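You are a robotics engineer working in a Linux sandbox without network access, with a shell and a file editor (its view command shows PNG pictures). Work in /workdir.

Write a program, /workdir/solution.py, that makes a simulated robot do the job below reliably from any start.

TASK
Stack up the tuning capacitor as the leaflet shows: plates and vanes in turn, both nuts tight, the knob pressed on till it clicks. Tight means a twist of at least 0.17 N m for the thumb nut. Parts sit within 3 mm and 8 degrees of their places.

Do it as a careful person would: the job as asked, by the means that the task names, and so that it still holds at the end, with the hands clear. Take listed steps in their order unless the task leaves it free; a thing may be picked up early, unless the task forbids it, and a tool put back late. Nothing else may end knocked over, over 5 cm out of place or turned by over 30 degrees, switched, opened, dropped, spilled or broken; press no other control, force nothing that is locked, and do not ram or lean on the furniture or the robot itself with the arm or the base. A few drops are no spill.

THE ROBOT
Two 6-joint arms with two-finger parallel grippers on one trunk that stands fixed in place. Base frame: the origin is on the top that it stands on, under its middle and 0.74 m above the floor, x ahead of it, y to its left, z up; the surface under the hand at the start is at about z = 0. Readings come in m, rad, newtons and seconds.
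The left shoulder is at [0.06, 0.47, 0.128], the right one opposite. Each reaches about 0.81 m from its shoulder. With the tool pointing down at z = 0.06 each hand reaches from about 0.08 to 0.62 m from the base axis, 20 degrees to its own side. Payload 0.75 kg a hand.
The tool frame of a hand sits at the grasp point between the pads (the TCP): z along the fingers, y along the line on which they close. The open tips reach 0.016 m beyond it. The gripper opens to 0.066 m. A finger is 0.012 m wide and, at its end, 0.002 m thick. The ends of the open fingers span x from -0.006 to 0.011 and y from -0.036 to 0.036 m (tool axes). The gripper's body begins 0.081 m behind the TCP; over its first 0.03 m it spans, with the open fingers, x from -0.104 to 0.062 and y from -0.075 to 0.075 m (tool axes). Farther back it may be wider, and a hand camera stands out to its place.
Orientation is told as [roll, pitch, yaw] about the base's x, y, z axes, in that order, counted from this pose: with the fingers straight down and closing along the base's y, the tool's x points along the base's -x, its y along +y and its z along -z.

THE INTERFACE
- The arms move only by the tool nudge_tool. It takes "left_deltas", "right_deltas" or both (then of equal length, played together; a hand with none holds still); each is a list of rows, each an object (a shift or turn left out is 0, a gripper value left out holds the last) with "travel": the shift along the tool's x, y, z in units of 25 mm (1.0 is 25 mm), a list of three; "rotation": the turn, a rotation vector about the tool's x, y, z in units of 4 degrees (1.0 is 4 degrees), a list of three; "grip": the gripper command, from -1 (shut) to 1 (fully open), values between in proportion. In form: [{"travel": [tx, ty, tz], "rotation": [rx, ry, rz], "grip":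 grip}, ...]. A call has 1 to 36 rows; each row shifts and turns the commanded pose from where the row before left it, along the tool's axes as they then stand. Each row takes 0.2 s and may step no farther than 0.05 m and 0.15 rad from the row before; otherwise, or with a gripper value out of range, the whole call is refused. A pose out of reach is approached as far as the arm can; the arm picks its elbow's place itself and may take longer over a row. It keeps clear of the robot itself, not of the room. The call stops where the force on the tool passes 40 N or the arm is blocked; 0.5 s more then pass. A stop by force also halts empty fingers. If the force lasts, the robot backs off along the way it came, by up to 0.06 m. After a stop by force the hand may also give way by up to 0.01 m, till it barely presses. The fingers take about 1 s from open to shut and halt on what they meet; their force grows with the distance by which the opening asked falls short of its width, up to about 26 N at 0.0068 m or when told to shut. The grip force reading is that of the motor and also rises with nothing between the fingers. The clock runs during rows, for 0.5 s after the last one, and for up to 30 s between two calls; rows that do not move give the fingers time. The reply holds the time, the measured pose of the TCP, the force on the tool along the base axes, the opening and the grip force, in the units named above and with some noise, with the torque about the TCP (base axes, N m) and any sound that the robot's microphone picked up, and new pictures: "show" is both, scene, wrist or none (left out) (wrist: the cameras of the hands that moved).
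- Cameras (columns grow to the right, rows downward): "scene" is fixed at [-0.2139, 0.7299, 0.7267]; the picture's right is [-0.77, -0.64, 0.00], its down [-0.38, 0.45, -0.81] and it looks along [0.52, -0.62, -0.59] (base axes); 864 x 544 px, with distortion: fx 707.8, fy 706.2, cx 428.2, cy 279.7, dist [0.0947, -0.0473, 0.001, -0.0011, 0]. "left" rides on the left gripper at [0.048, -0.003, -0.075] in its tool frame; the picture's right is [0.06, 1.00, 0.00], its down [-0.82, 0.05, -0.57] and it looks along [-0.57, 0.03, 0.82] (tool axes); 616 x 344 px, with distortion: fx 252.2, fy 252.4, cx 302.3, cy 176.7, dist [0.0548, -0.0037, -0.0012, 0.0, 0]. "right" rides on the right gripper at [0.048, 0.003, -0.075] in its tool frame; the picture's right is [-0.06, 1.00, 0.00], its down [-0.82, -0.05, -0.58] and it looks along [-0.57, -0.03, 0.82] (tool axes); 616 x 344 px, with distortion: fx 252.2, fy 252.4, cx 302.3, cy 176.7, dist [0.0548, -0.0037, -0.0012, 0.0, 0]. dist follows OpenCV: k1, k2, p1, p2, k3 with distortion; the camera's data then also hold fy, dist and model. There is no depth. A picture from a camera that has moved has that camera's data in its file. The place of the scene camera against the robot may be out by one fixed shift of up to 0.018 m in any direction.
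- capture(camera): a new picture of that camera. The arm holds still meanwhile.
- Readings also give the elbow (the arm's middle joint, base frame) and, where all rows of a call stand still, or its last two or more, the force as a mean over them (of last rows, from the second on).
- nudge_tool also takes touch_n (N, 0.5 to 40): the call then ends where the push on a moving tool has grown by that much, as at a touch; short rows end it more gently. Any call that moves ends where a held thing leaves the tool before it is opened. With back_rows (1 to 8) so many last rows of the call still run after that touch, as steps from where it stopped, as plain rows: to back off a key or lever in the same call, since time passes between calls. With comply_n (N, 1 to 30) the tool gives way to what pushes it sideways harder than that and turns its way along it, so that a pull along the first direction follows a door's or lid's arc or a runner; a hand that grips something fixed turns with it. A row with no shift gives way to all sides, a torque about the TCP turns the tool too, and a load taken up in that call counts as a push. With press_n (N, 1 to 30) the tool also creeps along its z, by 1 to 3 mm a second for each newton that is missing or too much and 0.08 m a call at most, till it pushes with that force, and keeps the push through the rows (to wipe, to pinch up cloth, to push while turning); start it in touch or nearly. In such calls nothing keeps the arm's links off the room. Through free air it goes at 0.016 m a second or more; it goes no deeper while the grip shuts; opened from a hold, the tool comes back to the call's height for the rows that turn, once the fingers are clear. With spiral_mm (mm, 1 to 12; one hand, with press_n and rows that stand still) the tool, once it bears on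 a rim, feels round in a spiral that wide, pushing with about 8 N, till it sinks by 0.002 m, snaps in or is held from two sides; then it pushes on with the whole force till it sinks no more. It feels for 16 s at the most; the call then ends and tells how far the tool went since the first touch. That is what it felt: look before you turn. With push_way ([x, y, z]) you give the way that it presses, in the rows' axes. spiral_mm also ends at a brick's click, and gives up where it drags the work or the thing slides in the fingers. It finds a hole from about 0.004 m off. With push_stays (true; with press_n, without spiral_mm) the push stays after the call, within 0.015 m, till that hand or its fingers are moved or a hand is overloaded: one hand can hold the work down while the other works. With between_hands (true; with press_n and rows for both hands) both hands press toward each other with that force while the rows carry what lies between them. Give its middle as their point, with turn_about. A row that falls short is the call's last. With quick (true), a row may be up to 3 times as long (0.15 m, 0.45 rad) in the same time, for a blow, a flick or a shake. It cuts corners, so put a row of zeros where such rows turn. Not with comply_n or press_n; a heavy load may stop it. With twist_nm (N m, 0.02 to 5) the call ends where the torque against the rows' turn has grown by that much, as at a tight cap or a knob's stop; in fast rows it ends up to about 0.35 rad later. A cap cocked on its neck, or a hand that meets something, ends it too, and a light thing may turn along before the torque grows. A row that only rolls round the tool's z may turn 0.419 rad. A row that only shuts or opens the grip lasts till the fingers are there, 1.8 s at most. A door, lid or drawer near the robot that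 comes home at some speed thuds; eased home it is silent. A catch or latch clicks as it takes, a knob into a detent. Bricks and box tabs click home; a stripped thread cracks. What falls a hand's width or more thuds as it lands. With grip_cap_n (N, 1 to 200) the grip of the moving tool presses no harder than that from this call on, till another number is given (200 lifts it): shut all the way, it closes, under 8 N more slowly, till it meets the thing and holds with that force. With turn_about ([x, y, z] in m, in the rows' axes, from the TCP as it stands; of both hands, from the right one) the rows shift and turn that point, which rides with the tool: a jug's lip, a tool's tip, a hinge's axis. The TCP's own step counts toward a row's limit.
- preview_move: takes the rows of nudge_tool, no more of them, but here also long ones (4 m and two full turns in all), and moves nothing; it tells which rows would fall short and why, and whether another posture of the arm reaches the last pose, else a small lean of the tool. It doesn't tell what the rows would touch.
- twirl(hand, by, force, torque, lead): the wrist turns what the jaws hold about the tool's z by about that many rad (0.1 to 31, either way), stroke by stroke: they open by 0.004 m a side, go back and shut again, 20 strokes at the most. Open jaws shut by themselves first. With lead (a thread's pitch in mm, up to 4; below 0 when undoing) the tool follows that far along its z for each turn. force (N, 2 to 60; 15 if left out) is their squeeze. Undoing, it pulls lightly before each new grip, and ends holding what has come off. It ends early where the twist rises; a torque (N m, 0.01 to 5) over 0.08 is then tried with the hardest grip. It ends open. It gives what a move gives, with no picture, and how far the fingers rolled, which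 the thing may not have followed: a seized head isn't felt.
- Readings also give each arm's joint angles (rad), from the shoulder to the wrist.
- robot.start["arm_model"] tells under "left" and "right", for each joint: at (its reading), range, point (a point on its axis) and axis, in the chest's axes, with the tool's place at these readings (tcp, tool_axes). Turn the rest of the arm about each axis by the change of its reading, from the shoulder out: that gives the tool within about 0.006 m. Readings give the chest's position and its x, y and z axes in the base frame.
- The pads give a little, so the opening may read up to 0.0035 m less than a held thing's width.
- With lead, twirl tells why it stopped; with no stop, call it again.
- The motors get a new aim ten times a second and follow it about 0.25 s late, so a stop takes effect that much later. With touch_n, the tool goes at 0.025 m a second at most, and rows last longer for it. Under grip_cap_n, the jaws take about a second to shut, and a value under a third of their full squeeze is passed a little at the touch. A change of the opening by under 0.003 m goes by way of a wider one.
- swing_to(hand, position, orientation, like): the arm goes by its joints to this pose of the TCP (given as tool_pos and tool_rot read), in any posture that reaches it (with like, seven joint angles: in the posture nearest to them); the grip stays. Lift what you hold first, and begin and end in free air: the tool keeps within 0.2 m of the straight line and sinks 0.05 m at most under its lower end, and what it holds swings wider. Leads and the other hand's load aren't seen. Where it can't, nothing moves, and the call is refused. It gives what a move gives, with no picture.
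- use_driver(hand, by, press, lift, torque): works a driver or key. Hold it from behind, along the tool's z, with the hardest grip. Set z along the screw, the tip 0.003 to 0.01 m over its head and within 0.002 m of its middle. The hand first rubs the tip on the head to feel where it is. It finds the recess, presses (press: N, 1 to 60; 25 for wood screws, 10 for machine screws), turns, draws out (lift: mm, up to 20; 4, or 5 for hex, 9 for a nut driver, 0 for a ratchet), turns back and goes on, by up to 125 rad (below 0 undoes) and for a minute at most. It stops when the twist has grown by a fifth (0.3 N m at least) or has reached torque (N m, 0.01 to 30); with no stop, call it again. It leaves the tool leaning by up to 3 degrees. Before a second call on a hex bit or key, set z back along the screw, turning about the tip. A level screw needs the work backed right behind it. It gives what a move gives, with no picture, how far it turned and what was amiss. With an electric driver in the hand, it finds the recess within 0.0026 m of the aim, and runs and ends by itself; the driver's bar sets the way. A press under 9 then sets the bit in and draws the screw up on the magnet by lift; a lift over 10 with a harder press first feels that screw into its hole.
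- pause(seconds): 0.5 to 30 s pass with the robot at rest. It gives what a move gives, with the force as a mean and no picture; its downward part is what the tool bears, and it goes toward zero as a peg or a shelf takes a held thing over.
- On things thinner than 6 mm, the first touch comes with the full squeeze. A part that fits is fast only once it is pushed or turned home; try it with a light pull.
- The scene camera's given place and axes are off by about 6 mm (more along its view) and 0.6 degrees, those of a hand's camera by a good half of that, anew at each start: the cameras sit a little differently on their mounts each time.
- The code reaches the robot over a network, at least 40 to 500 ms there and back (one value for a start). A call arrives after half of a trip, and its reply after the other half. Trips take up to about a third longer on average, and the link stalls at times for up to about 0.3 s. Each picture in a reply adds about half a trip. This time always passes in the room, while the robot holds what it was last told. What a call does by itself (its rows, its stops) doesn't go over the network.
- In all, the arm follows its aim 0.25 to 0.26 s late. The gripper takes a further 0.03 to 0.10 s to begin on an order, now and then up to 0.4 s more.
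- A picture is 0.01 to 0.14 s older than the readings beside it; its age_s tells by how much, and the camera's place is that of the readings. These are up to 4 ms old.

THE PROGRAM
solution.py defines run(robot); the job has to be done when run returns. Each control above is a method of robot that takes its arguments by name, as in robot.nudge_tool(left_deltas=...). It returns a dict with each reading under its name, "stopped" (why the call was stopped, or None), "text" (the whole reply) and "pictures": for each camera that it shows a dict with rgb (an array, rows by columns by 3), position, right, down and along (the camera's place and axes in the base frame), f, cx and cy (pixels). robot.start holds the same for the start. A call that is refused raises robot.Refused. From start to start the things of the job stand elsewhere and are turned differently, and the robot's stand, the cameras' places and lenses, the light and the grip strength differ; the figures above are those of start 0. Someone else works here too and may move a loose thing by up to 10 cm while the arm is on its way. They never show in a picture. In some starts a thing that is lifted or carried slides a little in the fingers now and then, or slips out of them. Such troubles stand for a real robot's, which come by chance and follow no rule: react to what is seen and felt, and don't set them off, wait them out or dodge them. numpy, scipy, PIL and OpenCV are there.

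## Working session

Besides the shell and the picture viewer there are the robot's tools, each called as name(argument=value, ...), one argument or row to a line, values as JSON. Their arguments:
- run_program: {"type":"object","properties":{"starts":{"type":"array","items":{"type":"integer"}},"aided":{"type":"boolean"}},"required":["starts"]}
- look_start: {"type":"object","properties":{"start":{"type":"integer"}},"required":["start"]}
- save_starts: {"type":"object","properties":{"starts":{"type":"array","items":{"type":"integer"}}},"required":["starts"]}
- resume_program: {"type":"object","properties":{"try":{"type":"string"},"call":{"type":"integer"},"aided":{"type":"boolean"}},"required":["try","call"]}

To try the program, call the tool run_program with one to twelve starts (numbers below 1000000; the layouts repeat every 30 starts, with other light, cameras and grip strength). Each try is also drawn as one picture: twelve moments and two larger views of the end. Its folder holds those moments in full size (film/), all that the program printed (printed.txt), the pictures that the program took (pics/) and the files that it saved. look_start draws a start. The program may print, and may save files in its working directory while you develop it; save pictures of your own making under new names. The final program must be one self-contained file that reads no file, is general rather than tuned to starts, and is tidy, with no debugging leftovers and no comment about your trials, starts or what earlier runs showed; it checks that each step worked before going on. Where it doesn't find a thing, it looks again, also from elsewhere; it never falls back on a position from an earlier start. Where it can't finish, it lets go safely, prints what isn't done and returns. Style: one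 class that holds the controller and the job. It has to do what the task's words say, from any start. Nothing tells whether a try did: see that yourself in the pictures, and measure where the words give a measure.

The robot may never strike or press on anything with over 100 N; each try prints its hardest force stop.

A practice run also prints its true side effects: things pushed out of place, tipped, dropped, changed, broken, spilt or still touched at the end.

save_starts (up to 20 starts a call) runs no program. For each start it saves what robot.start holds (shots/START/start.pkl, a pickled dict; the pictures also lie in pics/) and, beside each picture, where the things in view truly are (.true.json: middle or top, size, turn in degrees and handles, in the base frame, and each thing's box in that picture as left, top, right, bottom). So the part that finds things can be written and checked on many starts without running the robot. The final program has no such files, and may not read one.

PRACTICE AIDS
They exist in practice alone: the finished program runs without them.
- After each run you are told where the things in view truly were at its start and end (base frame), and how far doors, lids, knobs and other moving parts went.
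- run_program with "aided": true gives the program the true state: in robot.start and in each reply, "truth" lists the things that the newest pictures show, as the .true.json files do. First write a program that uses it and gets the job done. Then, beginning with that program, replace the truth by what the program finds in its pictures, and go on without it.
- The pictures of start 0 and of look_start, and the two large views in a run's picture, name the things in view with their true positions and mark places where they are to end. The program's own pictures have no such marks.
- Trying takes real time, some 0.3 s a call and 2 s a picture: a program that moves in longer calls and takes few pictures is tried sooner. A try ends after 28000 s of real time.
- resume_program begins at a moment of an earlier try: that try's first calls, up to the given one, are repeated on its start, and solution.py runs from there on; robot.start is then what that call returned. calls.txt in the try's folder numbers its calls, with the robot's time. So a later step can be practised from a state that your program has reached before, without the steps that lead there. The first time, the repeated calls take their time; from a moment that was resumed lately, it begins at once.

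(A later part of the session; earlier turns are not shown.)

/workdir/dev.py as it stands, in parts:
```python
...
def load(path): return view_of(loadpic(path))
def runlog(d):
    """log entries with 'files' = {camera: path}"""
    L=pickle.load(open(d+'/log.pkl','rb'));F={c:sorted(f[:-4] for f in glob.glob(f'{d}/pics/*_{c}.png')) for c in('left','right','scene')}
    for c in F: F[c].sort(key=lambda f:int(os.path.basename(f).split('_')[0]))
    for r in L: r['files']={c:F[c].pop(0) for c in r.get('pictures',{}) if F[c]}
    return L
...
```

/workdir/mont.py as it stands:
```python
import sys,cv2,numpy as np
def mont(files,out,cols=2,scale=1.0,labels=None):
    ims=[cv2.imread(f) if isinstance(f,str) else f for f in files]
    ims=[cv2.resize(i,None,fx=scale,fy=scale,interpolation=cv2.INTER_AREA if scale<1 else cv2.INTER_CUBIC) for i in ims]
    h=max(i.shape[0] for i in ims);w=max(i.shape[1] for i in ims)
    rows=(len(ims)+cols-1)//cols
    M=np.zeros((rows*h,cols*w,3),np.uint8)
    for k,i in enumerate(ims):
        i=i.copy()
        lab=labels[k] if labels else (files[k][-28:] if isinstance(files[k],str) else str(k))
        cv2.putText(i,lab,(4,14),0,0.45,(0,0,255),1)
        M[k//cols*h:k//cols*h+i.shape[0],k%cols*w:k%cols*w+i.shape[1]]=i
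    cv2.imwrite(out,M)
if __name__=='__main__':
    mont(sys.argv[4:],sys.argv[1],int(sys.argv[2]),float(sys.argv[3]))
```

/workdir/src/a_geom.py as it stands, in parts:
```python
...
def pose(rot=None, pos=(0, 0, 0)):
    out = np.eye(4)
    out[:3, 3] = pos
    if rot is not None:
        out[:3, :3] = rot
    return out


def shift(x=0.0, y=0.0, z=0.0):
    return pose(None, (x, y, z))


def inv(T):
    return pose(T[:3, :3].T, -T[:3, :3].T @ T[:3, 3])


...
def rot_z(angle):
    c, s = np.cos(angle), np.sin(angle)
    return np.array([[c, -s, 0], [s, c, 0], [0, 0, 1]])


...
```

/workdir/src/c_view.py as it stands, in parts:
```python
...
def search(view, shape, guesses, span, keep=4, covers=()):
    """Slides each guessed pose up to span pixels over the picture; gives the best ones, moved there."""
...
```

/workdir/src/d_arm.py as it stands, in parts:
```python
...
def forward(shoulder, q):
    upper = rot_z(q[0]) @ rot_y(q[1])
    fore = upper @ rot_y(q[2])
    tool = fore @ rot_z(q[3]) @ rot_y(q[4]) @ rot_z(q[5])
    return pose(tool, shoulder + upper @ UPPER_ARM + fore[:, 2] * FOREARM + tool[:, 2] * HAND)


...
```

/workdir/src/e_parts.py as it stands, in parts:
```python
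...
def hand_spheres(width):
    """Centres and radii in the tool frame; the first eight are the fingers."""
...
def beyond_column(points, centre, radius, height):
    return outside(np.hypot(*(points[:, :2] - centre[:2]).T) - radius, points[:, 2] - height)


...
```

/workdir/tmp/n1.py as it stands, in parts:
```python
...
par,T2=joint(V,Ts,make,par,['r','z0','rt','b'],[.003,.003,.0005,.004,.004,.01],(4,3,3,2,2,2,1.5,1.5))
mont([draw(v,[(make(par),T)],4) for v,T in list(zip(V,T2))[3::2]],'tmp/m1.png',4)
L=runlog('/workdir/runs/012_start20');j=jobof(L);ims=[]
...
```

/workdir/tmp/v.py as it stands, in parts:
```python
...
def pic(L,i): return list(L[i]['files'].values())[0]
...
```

```bash
cd /workdir && cat > tmp/self.py <<'E'
exec(open('dev.py').read());import re
P=pickle.load(open('runs/015_start9/prev.pkl','rb'));sh=np.array([.06,-.47,.128]);B=[]
for path,t in P:
    m=re.search(r'\(row (\d+): the arm would meet',t)
    if m and int(m[1])>6: k=int(m[1]);B.append((path[k-1]+path[k])/2)
B=np.array(B);print(len(B))
# boundary poses in the waist frame
def feats(q):
    T=forward(sh,q);W=inv(pose(rot_z(q[0]),sh*(1,1,0)))@T;return W
W=np.array([feats(q) for q in B])
import matplotlib;matplotlib.use('Agg');import matplotlib.pyplot as plt
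f,ax=plt.subplots(2,3,figsize=(15,9))
for a,(n,p) in zip(ax.ravel(),(('tcp',(0,0,0)),('z-.09',(0,0,-.09)),('z-.14',(0,0,-.14)),('wrist',(0,0,-.2)))):
    X=W[:,:3,:3]@np.array(p)+W[:,:3,3];s=a.scatter(np.hypot(X[:,0],X[:,1]),X[:,2],c=B[:,5],cmap='hsv');a.set_title(n);a.set_aspect('equal')
X=W[:,:3,:3]@np.array((0,0,-.09))+W[:,:3,3];ax[1,1].scatter(B[:,5],np.hypot(X[:,0],X[:,1]),c=X[:,2]);ax[1,2].scatter(B[:,0],np.hypot(X[:,0],X[:,1]),c=X[:,2])
plt.savefig('tmp/m1.png',dpi=70);pickle.dump(B,open('tmp/B.pkl','wb'))
E
python3 tmp/self.py
```

```text
249Traceback (most recent call last):
  File "/workdir/tmp/self.py", line 11, in <module>
    import matplotlib;matplotlib.use('Agg');import matplotlib.pyplot as plt
    ^^^^^^^^^^^^^^^^^
ModuleNotFoundError: No module named 'matplotlib'
```

```bash
cd /workdir && cat > tmp/self.py <<'E'
exec(open('dev.py').read());import re
P=pickle.load(open('runs/015_start9/prev.pkl','rb'));sh=np.array([.06,-.47,.128]);B=[]
for path,t in P:
    m=re.search(r'\(row (\d+): the arm would meet',t)
    if m and int(m[1])>6: k=int(m[1]);B.append((path[k-1]+path[k])/2)
B=np.array(B);Ts=np.array([shift(-.06,.47)@forward(sh,q) for q in B])
H=hand_spheres(.066)
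def gaps(p,H):
    C=np.einsum('nij,kj->nki',Ts[:,:3,:3],H[:,:3])+Ts[:,None,:3,3];c=C.reshape(-1,3)
    a=beyond_column(c,(0,0),p[0],p[1]).reshape(len(Ts),-1)-H[:,3];b=beyond_column(c,(0,0),p[2],p[3]).reshape(len(Ts),-1)-H[:,3]
    return np.c_[a,b]
def rep(p,H):
    g=gaps(p,H);m=g.min(1);print(np.round(p,4),np.percentile(m*1e3,[0,5,25,50,75,95,100]).round(1),np.bincount(g.argmin(1)));return m
rep([.06,.15,.105,.02],H)
p=least_squares(lambda p:gaps(p,H).min(1),[.06,.15,.09,.04],loss='soft_l1',f_scale=.003).x;m=rep(p,H)
def un(x):
    h=H.copy();h[:,3]+=x[4:][[0,1,2,3,0,1,2,3,4,5,4,6,7,8,9,10]];return h
x=least_squares(lambda x:np.r_[gaps(x[:4],un(x)).min(1),x[4:]*.3],np.r_[p,np.zeros(11)],loss='soft_l1',f_scale=.003).x;m=rep(x[:4],un(x));print(x[4:]*1e3)
for i in np.argsort(-np.abs(m))[:14]: print(round(m[i]*1e3),B[i].round(2),Ts[i][:3,3].round(3),np.hypot(*Ts[i][:2,3]).round(3),gaps(x[:4],un(x))[i].argmin())
E
python3 tmp/self.py
```

```text
[0.06  0.15  0.105 0.02 ] [-21.1  -6.7  10.8  23.3  31.9  44.1  50.8] [14  7 11 14 11  9 10 11 14  0 14 10  8  0  0  0 50 12  1  4 43  4  0  2]
[0.0603 0.1052 0.1084 0.0816] [-13.4  -9.5  -2.8  -0.    3.2   7.1  10.2] [10  1  0  0  9  1  0  0  0  0  0  0  0  0  0  0 43 34 14 16 62 25  8 16  3  0  1  6]
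[0.0577 0.106  0.1087 0.083 ] [-13.7  -8.5  -2.5  -0.1   2.7   6.8  10.1] [ 6  1  0  0  7  0  0  0  0  0  0  0  0  0  0  0 57 25  9 17 74 18  5 17  5  0  4  4]
[ 1.1377 -2.1067 -2.9692 -2.5578  3.8924  0.     -2.1033  0.      0.      0.      0.    ]
-14 [ 1.28 -0.17  2.61 -0.1   1.13 -0.19] [0.051 0.108 0.022] 0.12 20
-12 [ 1.07 -0.24  2.48 -0.03  1.6   1.01] [0.049 0.077 0.095] 0.091 20
-11 [ 1.55 -0.28  2.62 -0.22  1.05  1.29] [0.041 0.142 0.033] 0.147 19
-11 [ 1.12 -0.43  2.56  0.14  1.24  1.44] [0.036 0.136 0.072] 0.14 16
-11 [ 1.55 -0.29  2.52 -0.2   1.31 -0.79] [0.04  0.135 0.068] 0.14 20
-11 [ 1.01 -0.21  2.62  0.17  1.04  2.03] [0.049 0.132 0.021] 0.14 18
-10 [ 1.47 -0.37  2.76  0.27  0.51  1.16] [-0.006  0.203  0.018] 0.203 24
10 [ 0.07 -0.35  2.68 -0.31  0.84  1.16] [ 0.172 -0.034  0.03 ] 0.175 19
-10 [ 1.43 -0.25  2.54  0.12  1.18 -1.64] [-0.002  0.147  0.047] 0.147 21
-9 [ 1.29 -0.03  2.53  0.05  1.18  0.37] [0.026 0.124 0.018] 0.127 16
9 [ 1.28 -0.26  2.56 -0.2   1.2  -2.23] [0.074 0.12  0.049] 0.14 21
-9 [ 1.45 -0.35  2.48  0.03  1.35 -1.81] [0.011 0.14  0.083] 0.14 20
-9 [ 0.03 -0.6   2.74  0.3   1.11 -0.35] [0.113 0.056 0.055] 0.126 19
9 [ 0.71 -0.32  2.47  0.18  1.36  0.25] [0.086 0.12  0.085] 0.147 16
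```

```bash
cd /workdir && python3 - <<'E'
exec(open('/workdir/tmp/v.py').read())
L=runlog('runs/012_start27')
mont([pic(L,i)+'.png' for i in (35,36,186,187)],'tmp/m1.png',2)
E
sed -n '/===== 0 plate 0/,/===== 0 plate 2/p' runs/012_start27/trace.txt | cut -c1-150;  sed -n '/===== 4 plate 0/,/===== 4 plate 3/p' runs/012_start27/trace.txt | cut -c1-150
```

```text
33 129s ===== 0 plate 0
33 129s grasp left 1 0.0000 1.17 0.0000
34 138s locate plate (0.92 290 [0.1706 0.3418 0.0134] 24.31)
34 138s grasp left 1 0.74 1.22 12.15
35 141s locate plate (0.91 291 [0.1705 0.3417 0.0134] 23.61)
36 143s settle 1 [-0.7 0.5 -2.4]
37 145s at grasp [-0.0371 -0.0599 -0.0148] [-0.2 0.0 0.2 0.4 -3.6 -3.6] (-10.10 9.20 34.30)
38 146s STOPPED stopped in row 1 (left hand): the force on the tool passed its limit at 52 N (the readings are from after the stop); the commanded pos
38 146s shut 0.0535 0.0443
40 150s ===== 0 plate 1
40 150s grasp left 1 0.0000 0.56 0.0000
42 155s locate plate (0.89 288 [0.4463 0.3492 0.0113] 13.52)
42 155s grasp left 1 0.66 0.88 13.52
43 158s locate plate (0.89 253 [0.4463 0.3488 0.0115] 12.96)
45 163s settle 2 [0.2027 -0.0869 0.0661]
46 165s at grasp [-0.0026 -0.1729 0.1273] [-1.0 1.6 -4.8 -4.1 -0.3 1.9] (-4.40 4.20 19.50)
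47 166s shut 0.0000 0.0443
49 171s ===== 0 plate 2
124 347s ===== 4 plate 0
124 347s grasp left 5 0.95 1.35 13.19
126 354s locate plate (0.90 251 [0.4417 0.3394 0.0140] 16.52)
126 354s grasp left 5 1.00 1.19 16.52
127 356s locate plate (0.89 253 [0.4421 0.3396 0.0140] 16.10)
129 361s settle 2 [-0.1050 -0.6677 -0.7520]
130 363s at grasp [0.2004 0.0938 0.0226] [-1.1 1.5 -4.6 -0.3 -3.4 -0.1] (-7.10 5.50 20.30)
131 365s shut 0.0000 0.0443
133 369s ===== 4 plate 1
133 369s grasp left 5 1.03 1.82 11.98
134 375s locate plate (0.92 252 [0.1728 0.3436 0.0104] 14.29)
134 375s grasp left 9 0.98 1.45 14.29
135 377s locate plate (0.88 255 [0.1728 0.3435 0.0105] 13.38)
137 382s settle 2 [0.7598 -0.1391 0.6677]
138 384s STOPPED stopped in row 7 (left hand): the force on the tool passed its limit at 42 N (the readings are from after the stop); the commanded po
138 384s at grasp [0.0123 -0.0624 0.0194] [1.3 2.9 -3.8 -6.6 6.1 1.8] (-1.70 1.20 5.00)
139 386s shut 0.0146 0.0443
141 390s ===== 4 plate 2
141 390s grasp left 5 0.78 1.56 13.66
143 392s locate plate (0.93 254 [0.1726 0.3423 0.0106] 14.10)
143 392s grasp left 5 0.75 1.52 13.80
144 394s locate plate (0.91 253 [0.1724 0.3421 0.0104] 13.91)
145 397s settle 1 [-1.7 0.5 -0.9]
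146 399s STOPPED stopped in row 7 (left hand): the force on the tool passed its limit at 48 N (the readings are from after the stop); the commanded po
146 399s at grasp [-0.0903 -0.2676 -0.0909] [-0.5 -1.2 -4.6 0.8 -6.5 -6.6] (-1.60 1.60 5.90)
147 400s shut 0.0000 0.0443
149 405s ===== 4 plate 3Traceback (most recent call last):
  File "<stdin>", line 3, in <module>
  File "<string>", line 4, in pic
IndexError: list index out of range
```

View /workdir/tmp/m1.png

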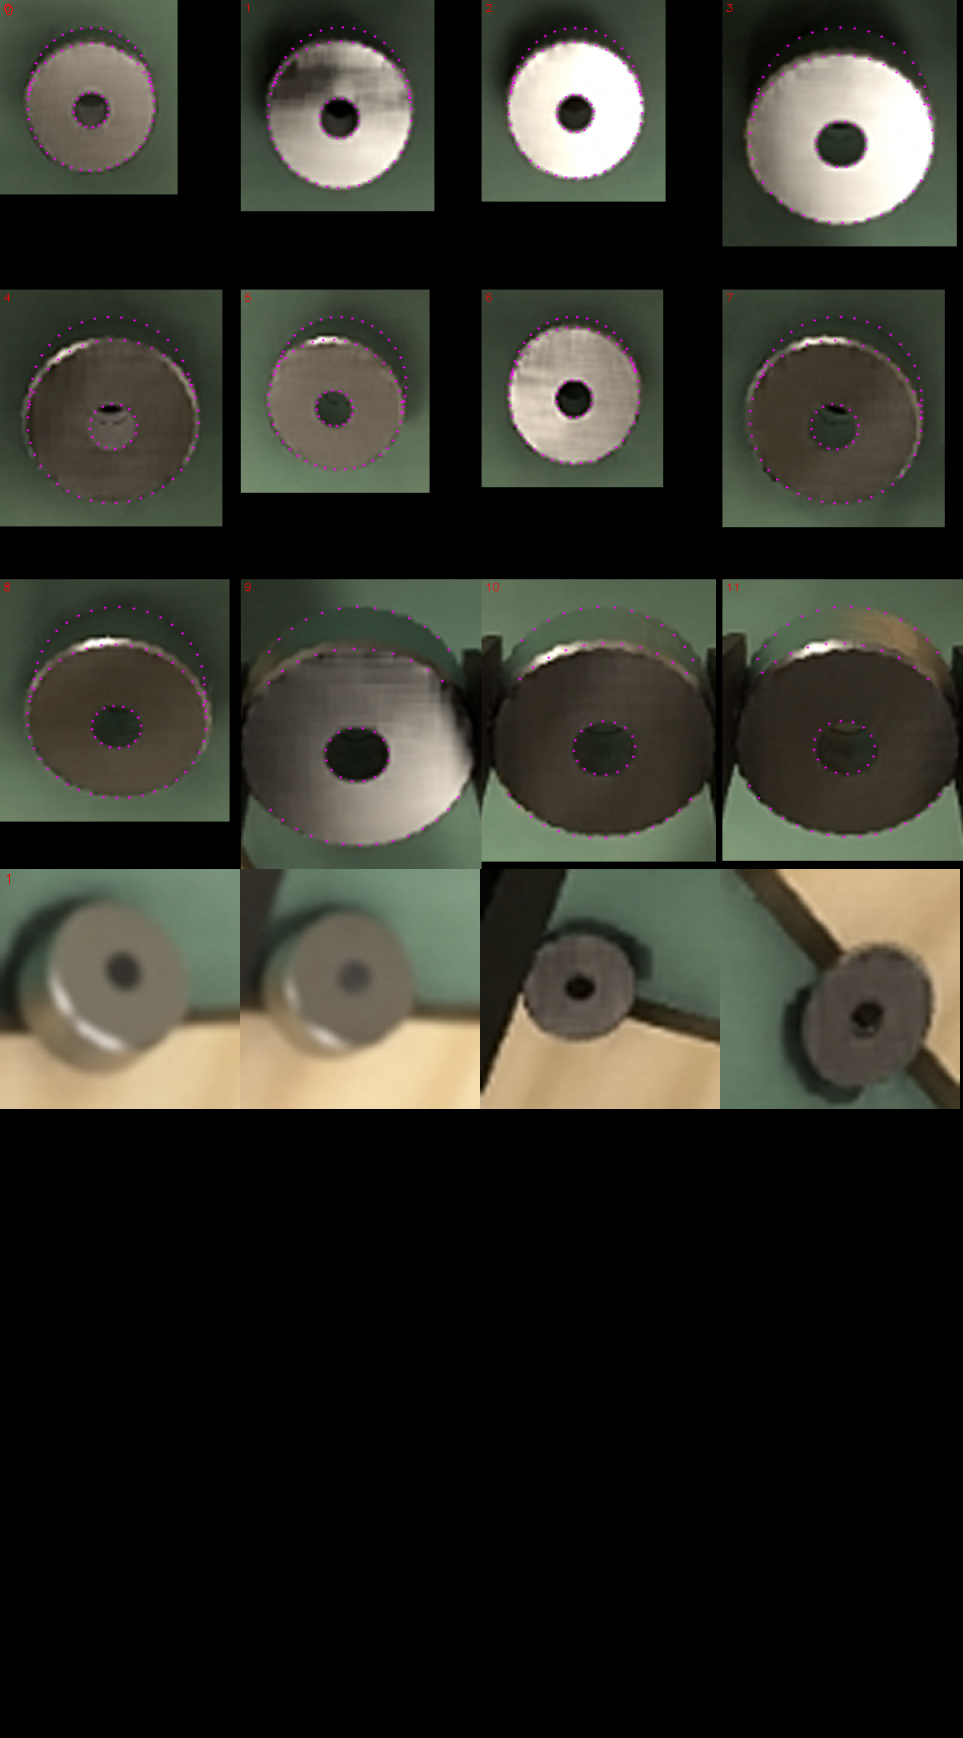

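```bash
cd /workdir && rm tmp/m1.png; python3 - <<'E'
exec(open('/workdir/tmp/v.py').read())
L=runlog('runs/012_start27')
mont([pic(L,i)+'.png' for i in (34,43,127,144)],'tmp/m1.png',2)
E
```

```text
(no output)
```

View /workdir/tmp/m1.png

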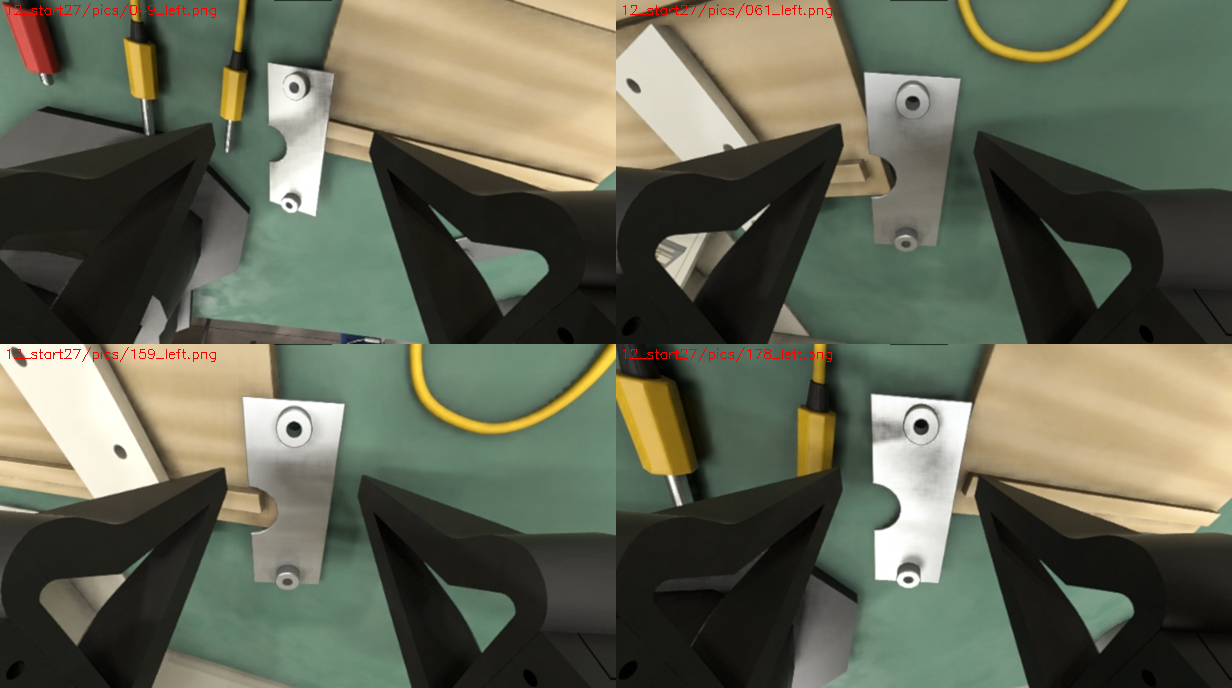

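```bash
cd /workdir && ls -la . src exp && wc -l src/*.py exp/*.py
```

```text
.:
total 144
drwxr-xr-x 11 agent agent  4096 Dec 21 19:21 .
drwxr-xr-x 22 root  root   4096 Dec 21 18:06 ..
drwxr-xr-x  2 agent agent  4096 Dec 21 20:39 __pycache__
-rwxr-xr-x  1 agent agent   108 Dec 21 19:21 b.sh
-rw-r--r--  1 agent agent  1861 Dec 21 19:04 dev.py
drwxr-xr-x  2 agent agent  4096 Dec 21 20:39 exp
-rw-r--r--  1 agent agent   489 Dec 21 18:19 kin.py
-rw-r--r--  1 agent agent   796 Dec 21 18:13 mont.py
drwxr-xr-x  3 agent agent  4096 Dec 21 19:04 old
drwxr-xr-x  2 agent agent  4096 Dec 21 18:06 pics
drwxr-xr-x 20 agent agent  4096 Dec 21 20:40 runs
drwxr-xr-x 32 agent agent  4096 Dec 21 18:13 shots
-rw-r--r--  1 agent agent 76777 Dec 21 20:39 solution.py
drwxr-xr-x  2 agent agent  4096 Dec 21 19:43 src
drwxr-xr-x  3 agent agent  4096 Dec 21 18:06 start0
drwxr-xr-x  2 agent agent  4096 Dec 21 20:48 tmp

exp:
total 96
drwxr-xr-x  2 agent agent 4096 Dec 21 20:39 .
drwxr-xr-x 11 agent agent 4096 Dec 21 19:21 ..
-rw-r--r--  1 agent agent 4474 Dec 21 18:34 core.py
-rw-r--r--  1 agent agent 3455 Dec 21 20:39 dbg.py
-rw-r--r--  1 agent agent 1754 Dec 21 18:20 e2.py
-rw-r--r--  1 agent agent 2334 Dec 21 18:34 e3.py
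-rw-r--r--  1 agent agent 1073 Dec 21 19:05 e4.py
-rw-r--r--  1 agent agent  613 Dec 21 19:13 e5.py
-rw-r--r--  1 agent agent 2514 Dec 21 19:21 e6.py
-rw-r--r--  1 agent agent 2434 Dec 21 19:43 e7.py
-rw-r--r--  1 agent agent 2281 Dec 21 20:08 e8.py
-rw-r--r--  1 agent agent  794 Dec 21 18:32 fit1.py
-rw-r--r--  1 agent agent 1373 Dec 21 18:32 fit2.py
-rw-r--r--  1 agent agent 1862 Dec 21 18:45 fit3.py
-rw-r--r--  1 agent agent 2952 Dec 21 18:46 fit4.py
-rw-r--r--  1 agent agent  499 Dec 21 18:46 fit5.py
-rw-r--r--  1 agent agent 2068 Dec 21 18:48 fit6.py
-rw-r--r--  1 agent agent 2938 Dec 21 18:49 fit7.py
-rw-r--r--  1 agent agent  930 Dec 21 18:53 reg.py
-rw-r--r--  1 agent agent 1182 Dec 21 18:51 top.py
-rw-r--r--  1 agent agent 8819 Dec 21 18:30 vis0.py

src:
total 100
drwxr-xr-x  2 agent agent  4096 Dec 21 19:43 .
drwxr-xr-x 11 agent agent  4096 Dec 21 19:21 ..
-rw-r--r--  1 agent agent  2174 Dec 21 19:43 a_geom.py
-rw-r--r--  1 agent agent  7276 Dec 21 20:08 b_shape.py
-rw-r--r--  1 agent agent  7493 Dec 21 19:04 c_view.py
-rw-r--r--  1 agent agent  3761 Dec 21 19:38 d_arm.py
-rw-r--r--  1 agent agent  7244 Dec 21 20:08 e_parts.py
-rw-r--r--  1 agent agent  4208 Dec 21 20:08 f_calib.py
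-rw-r--r--  1 agent agent  2415 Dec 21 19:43 g_map.py
-rw-r--r--  1 agent agent  8617 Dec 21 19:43 m_motion.py
-rw-r--r--  1 agent agent 10059 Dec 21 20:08 n_see.py
-rw-r--r--  1 agent agent 12544 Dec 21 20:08 o_hand.py
-rw-r--r--  1 agent agent  5250 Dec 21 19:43 p_mount.py
   102 src/a_geom.py
   176 src/b_shape.py
   150 src/c_view.py
    86 src/d_arm.py
   149 src/e_parts.py
    87 src/f_calib.py
    44 src/g_map.py
   173 src/m_motion.py
   163 src/n_see.py
   213 src/o_hand.py
   105 src/p_mount.py
    76 exp/core.py
    54 exp/dbg.py
    40 exp/e2.py
    36 exp/e3.py
    15 exp/e4.py
    11 exp/e5.py
    32 exp/e6.py
    37 exp/e7.py
    36 exp/e8.py
    14 exp/fit1.py
    25 exp/fit2.py
    26 exp/fit3.py
    45 exp/fit4.py
     8 exp/fit5.py
    27 exp/fit6.py
    46 exp/fit7.py
    18 exp/reg.py
    19 exp/top.py
   139 exp/vis0.py
  2152 total
```

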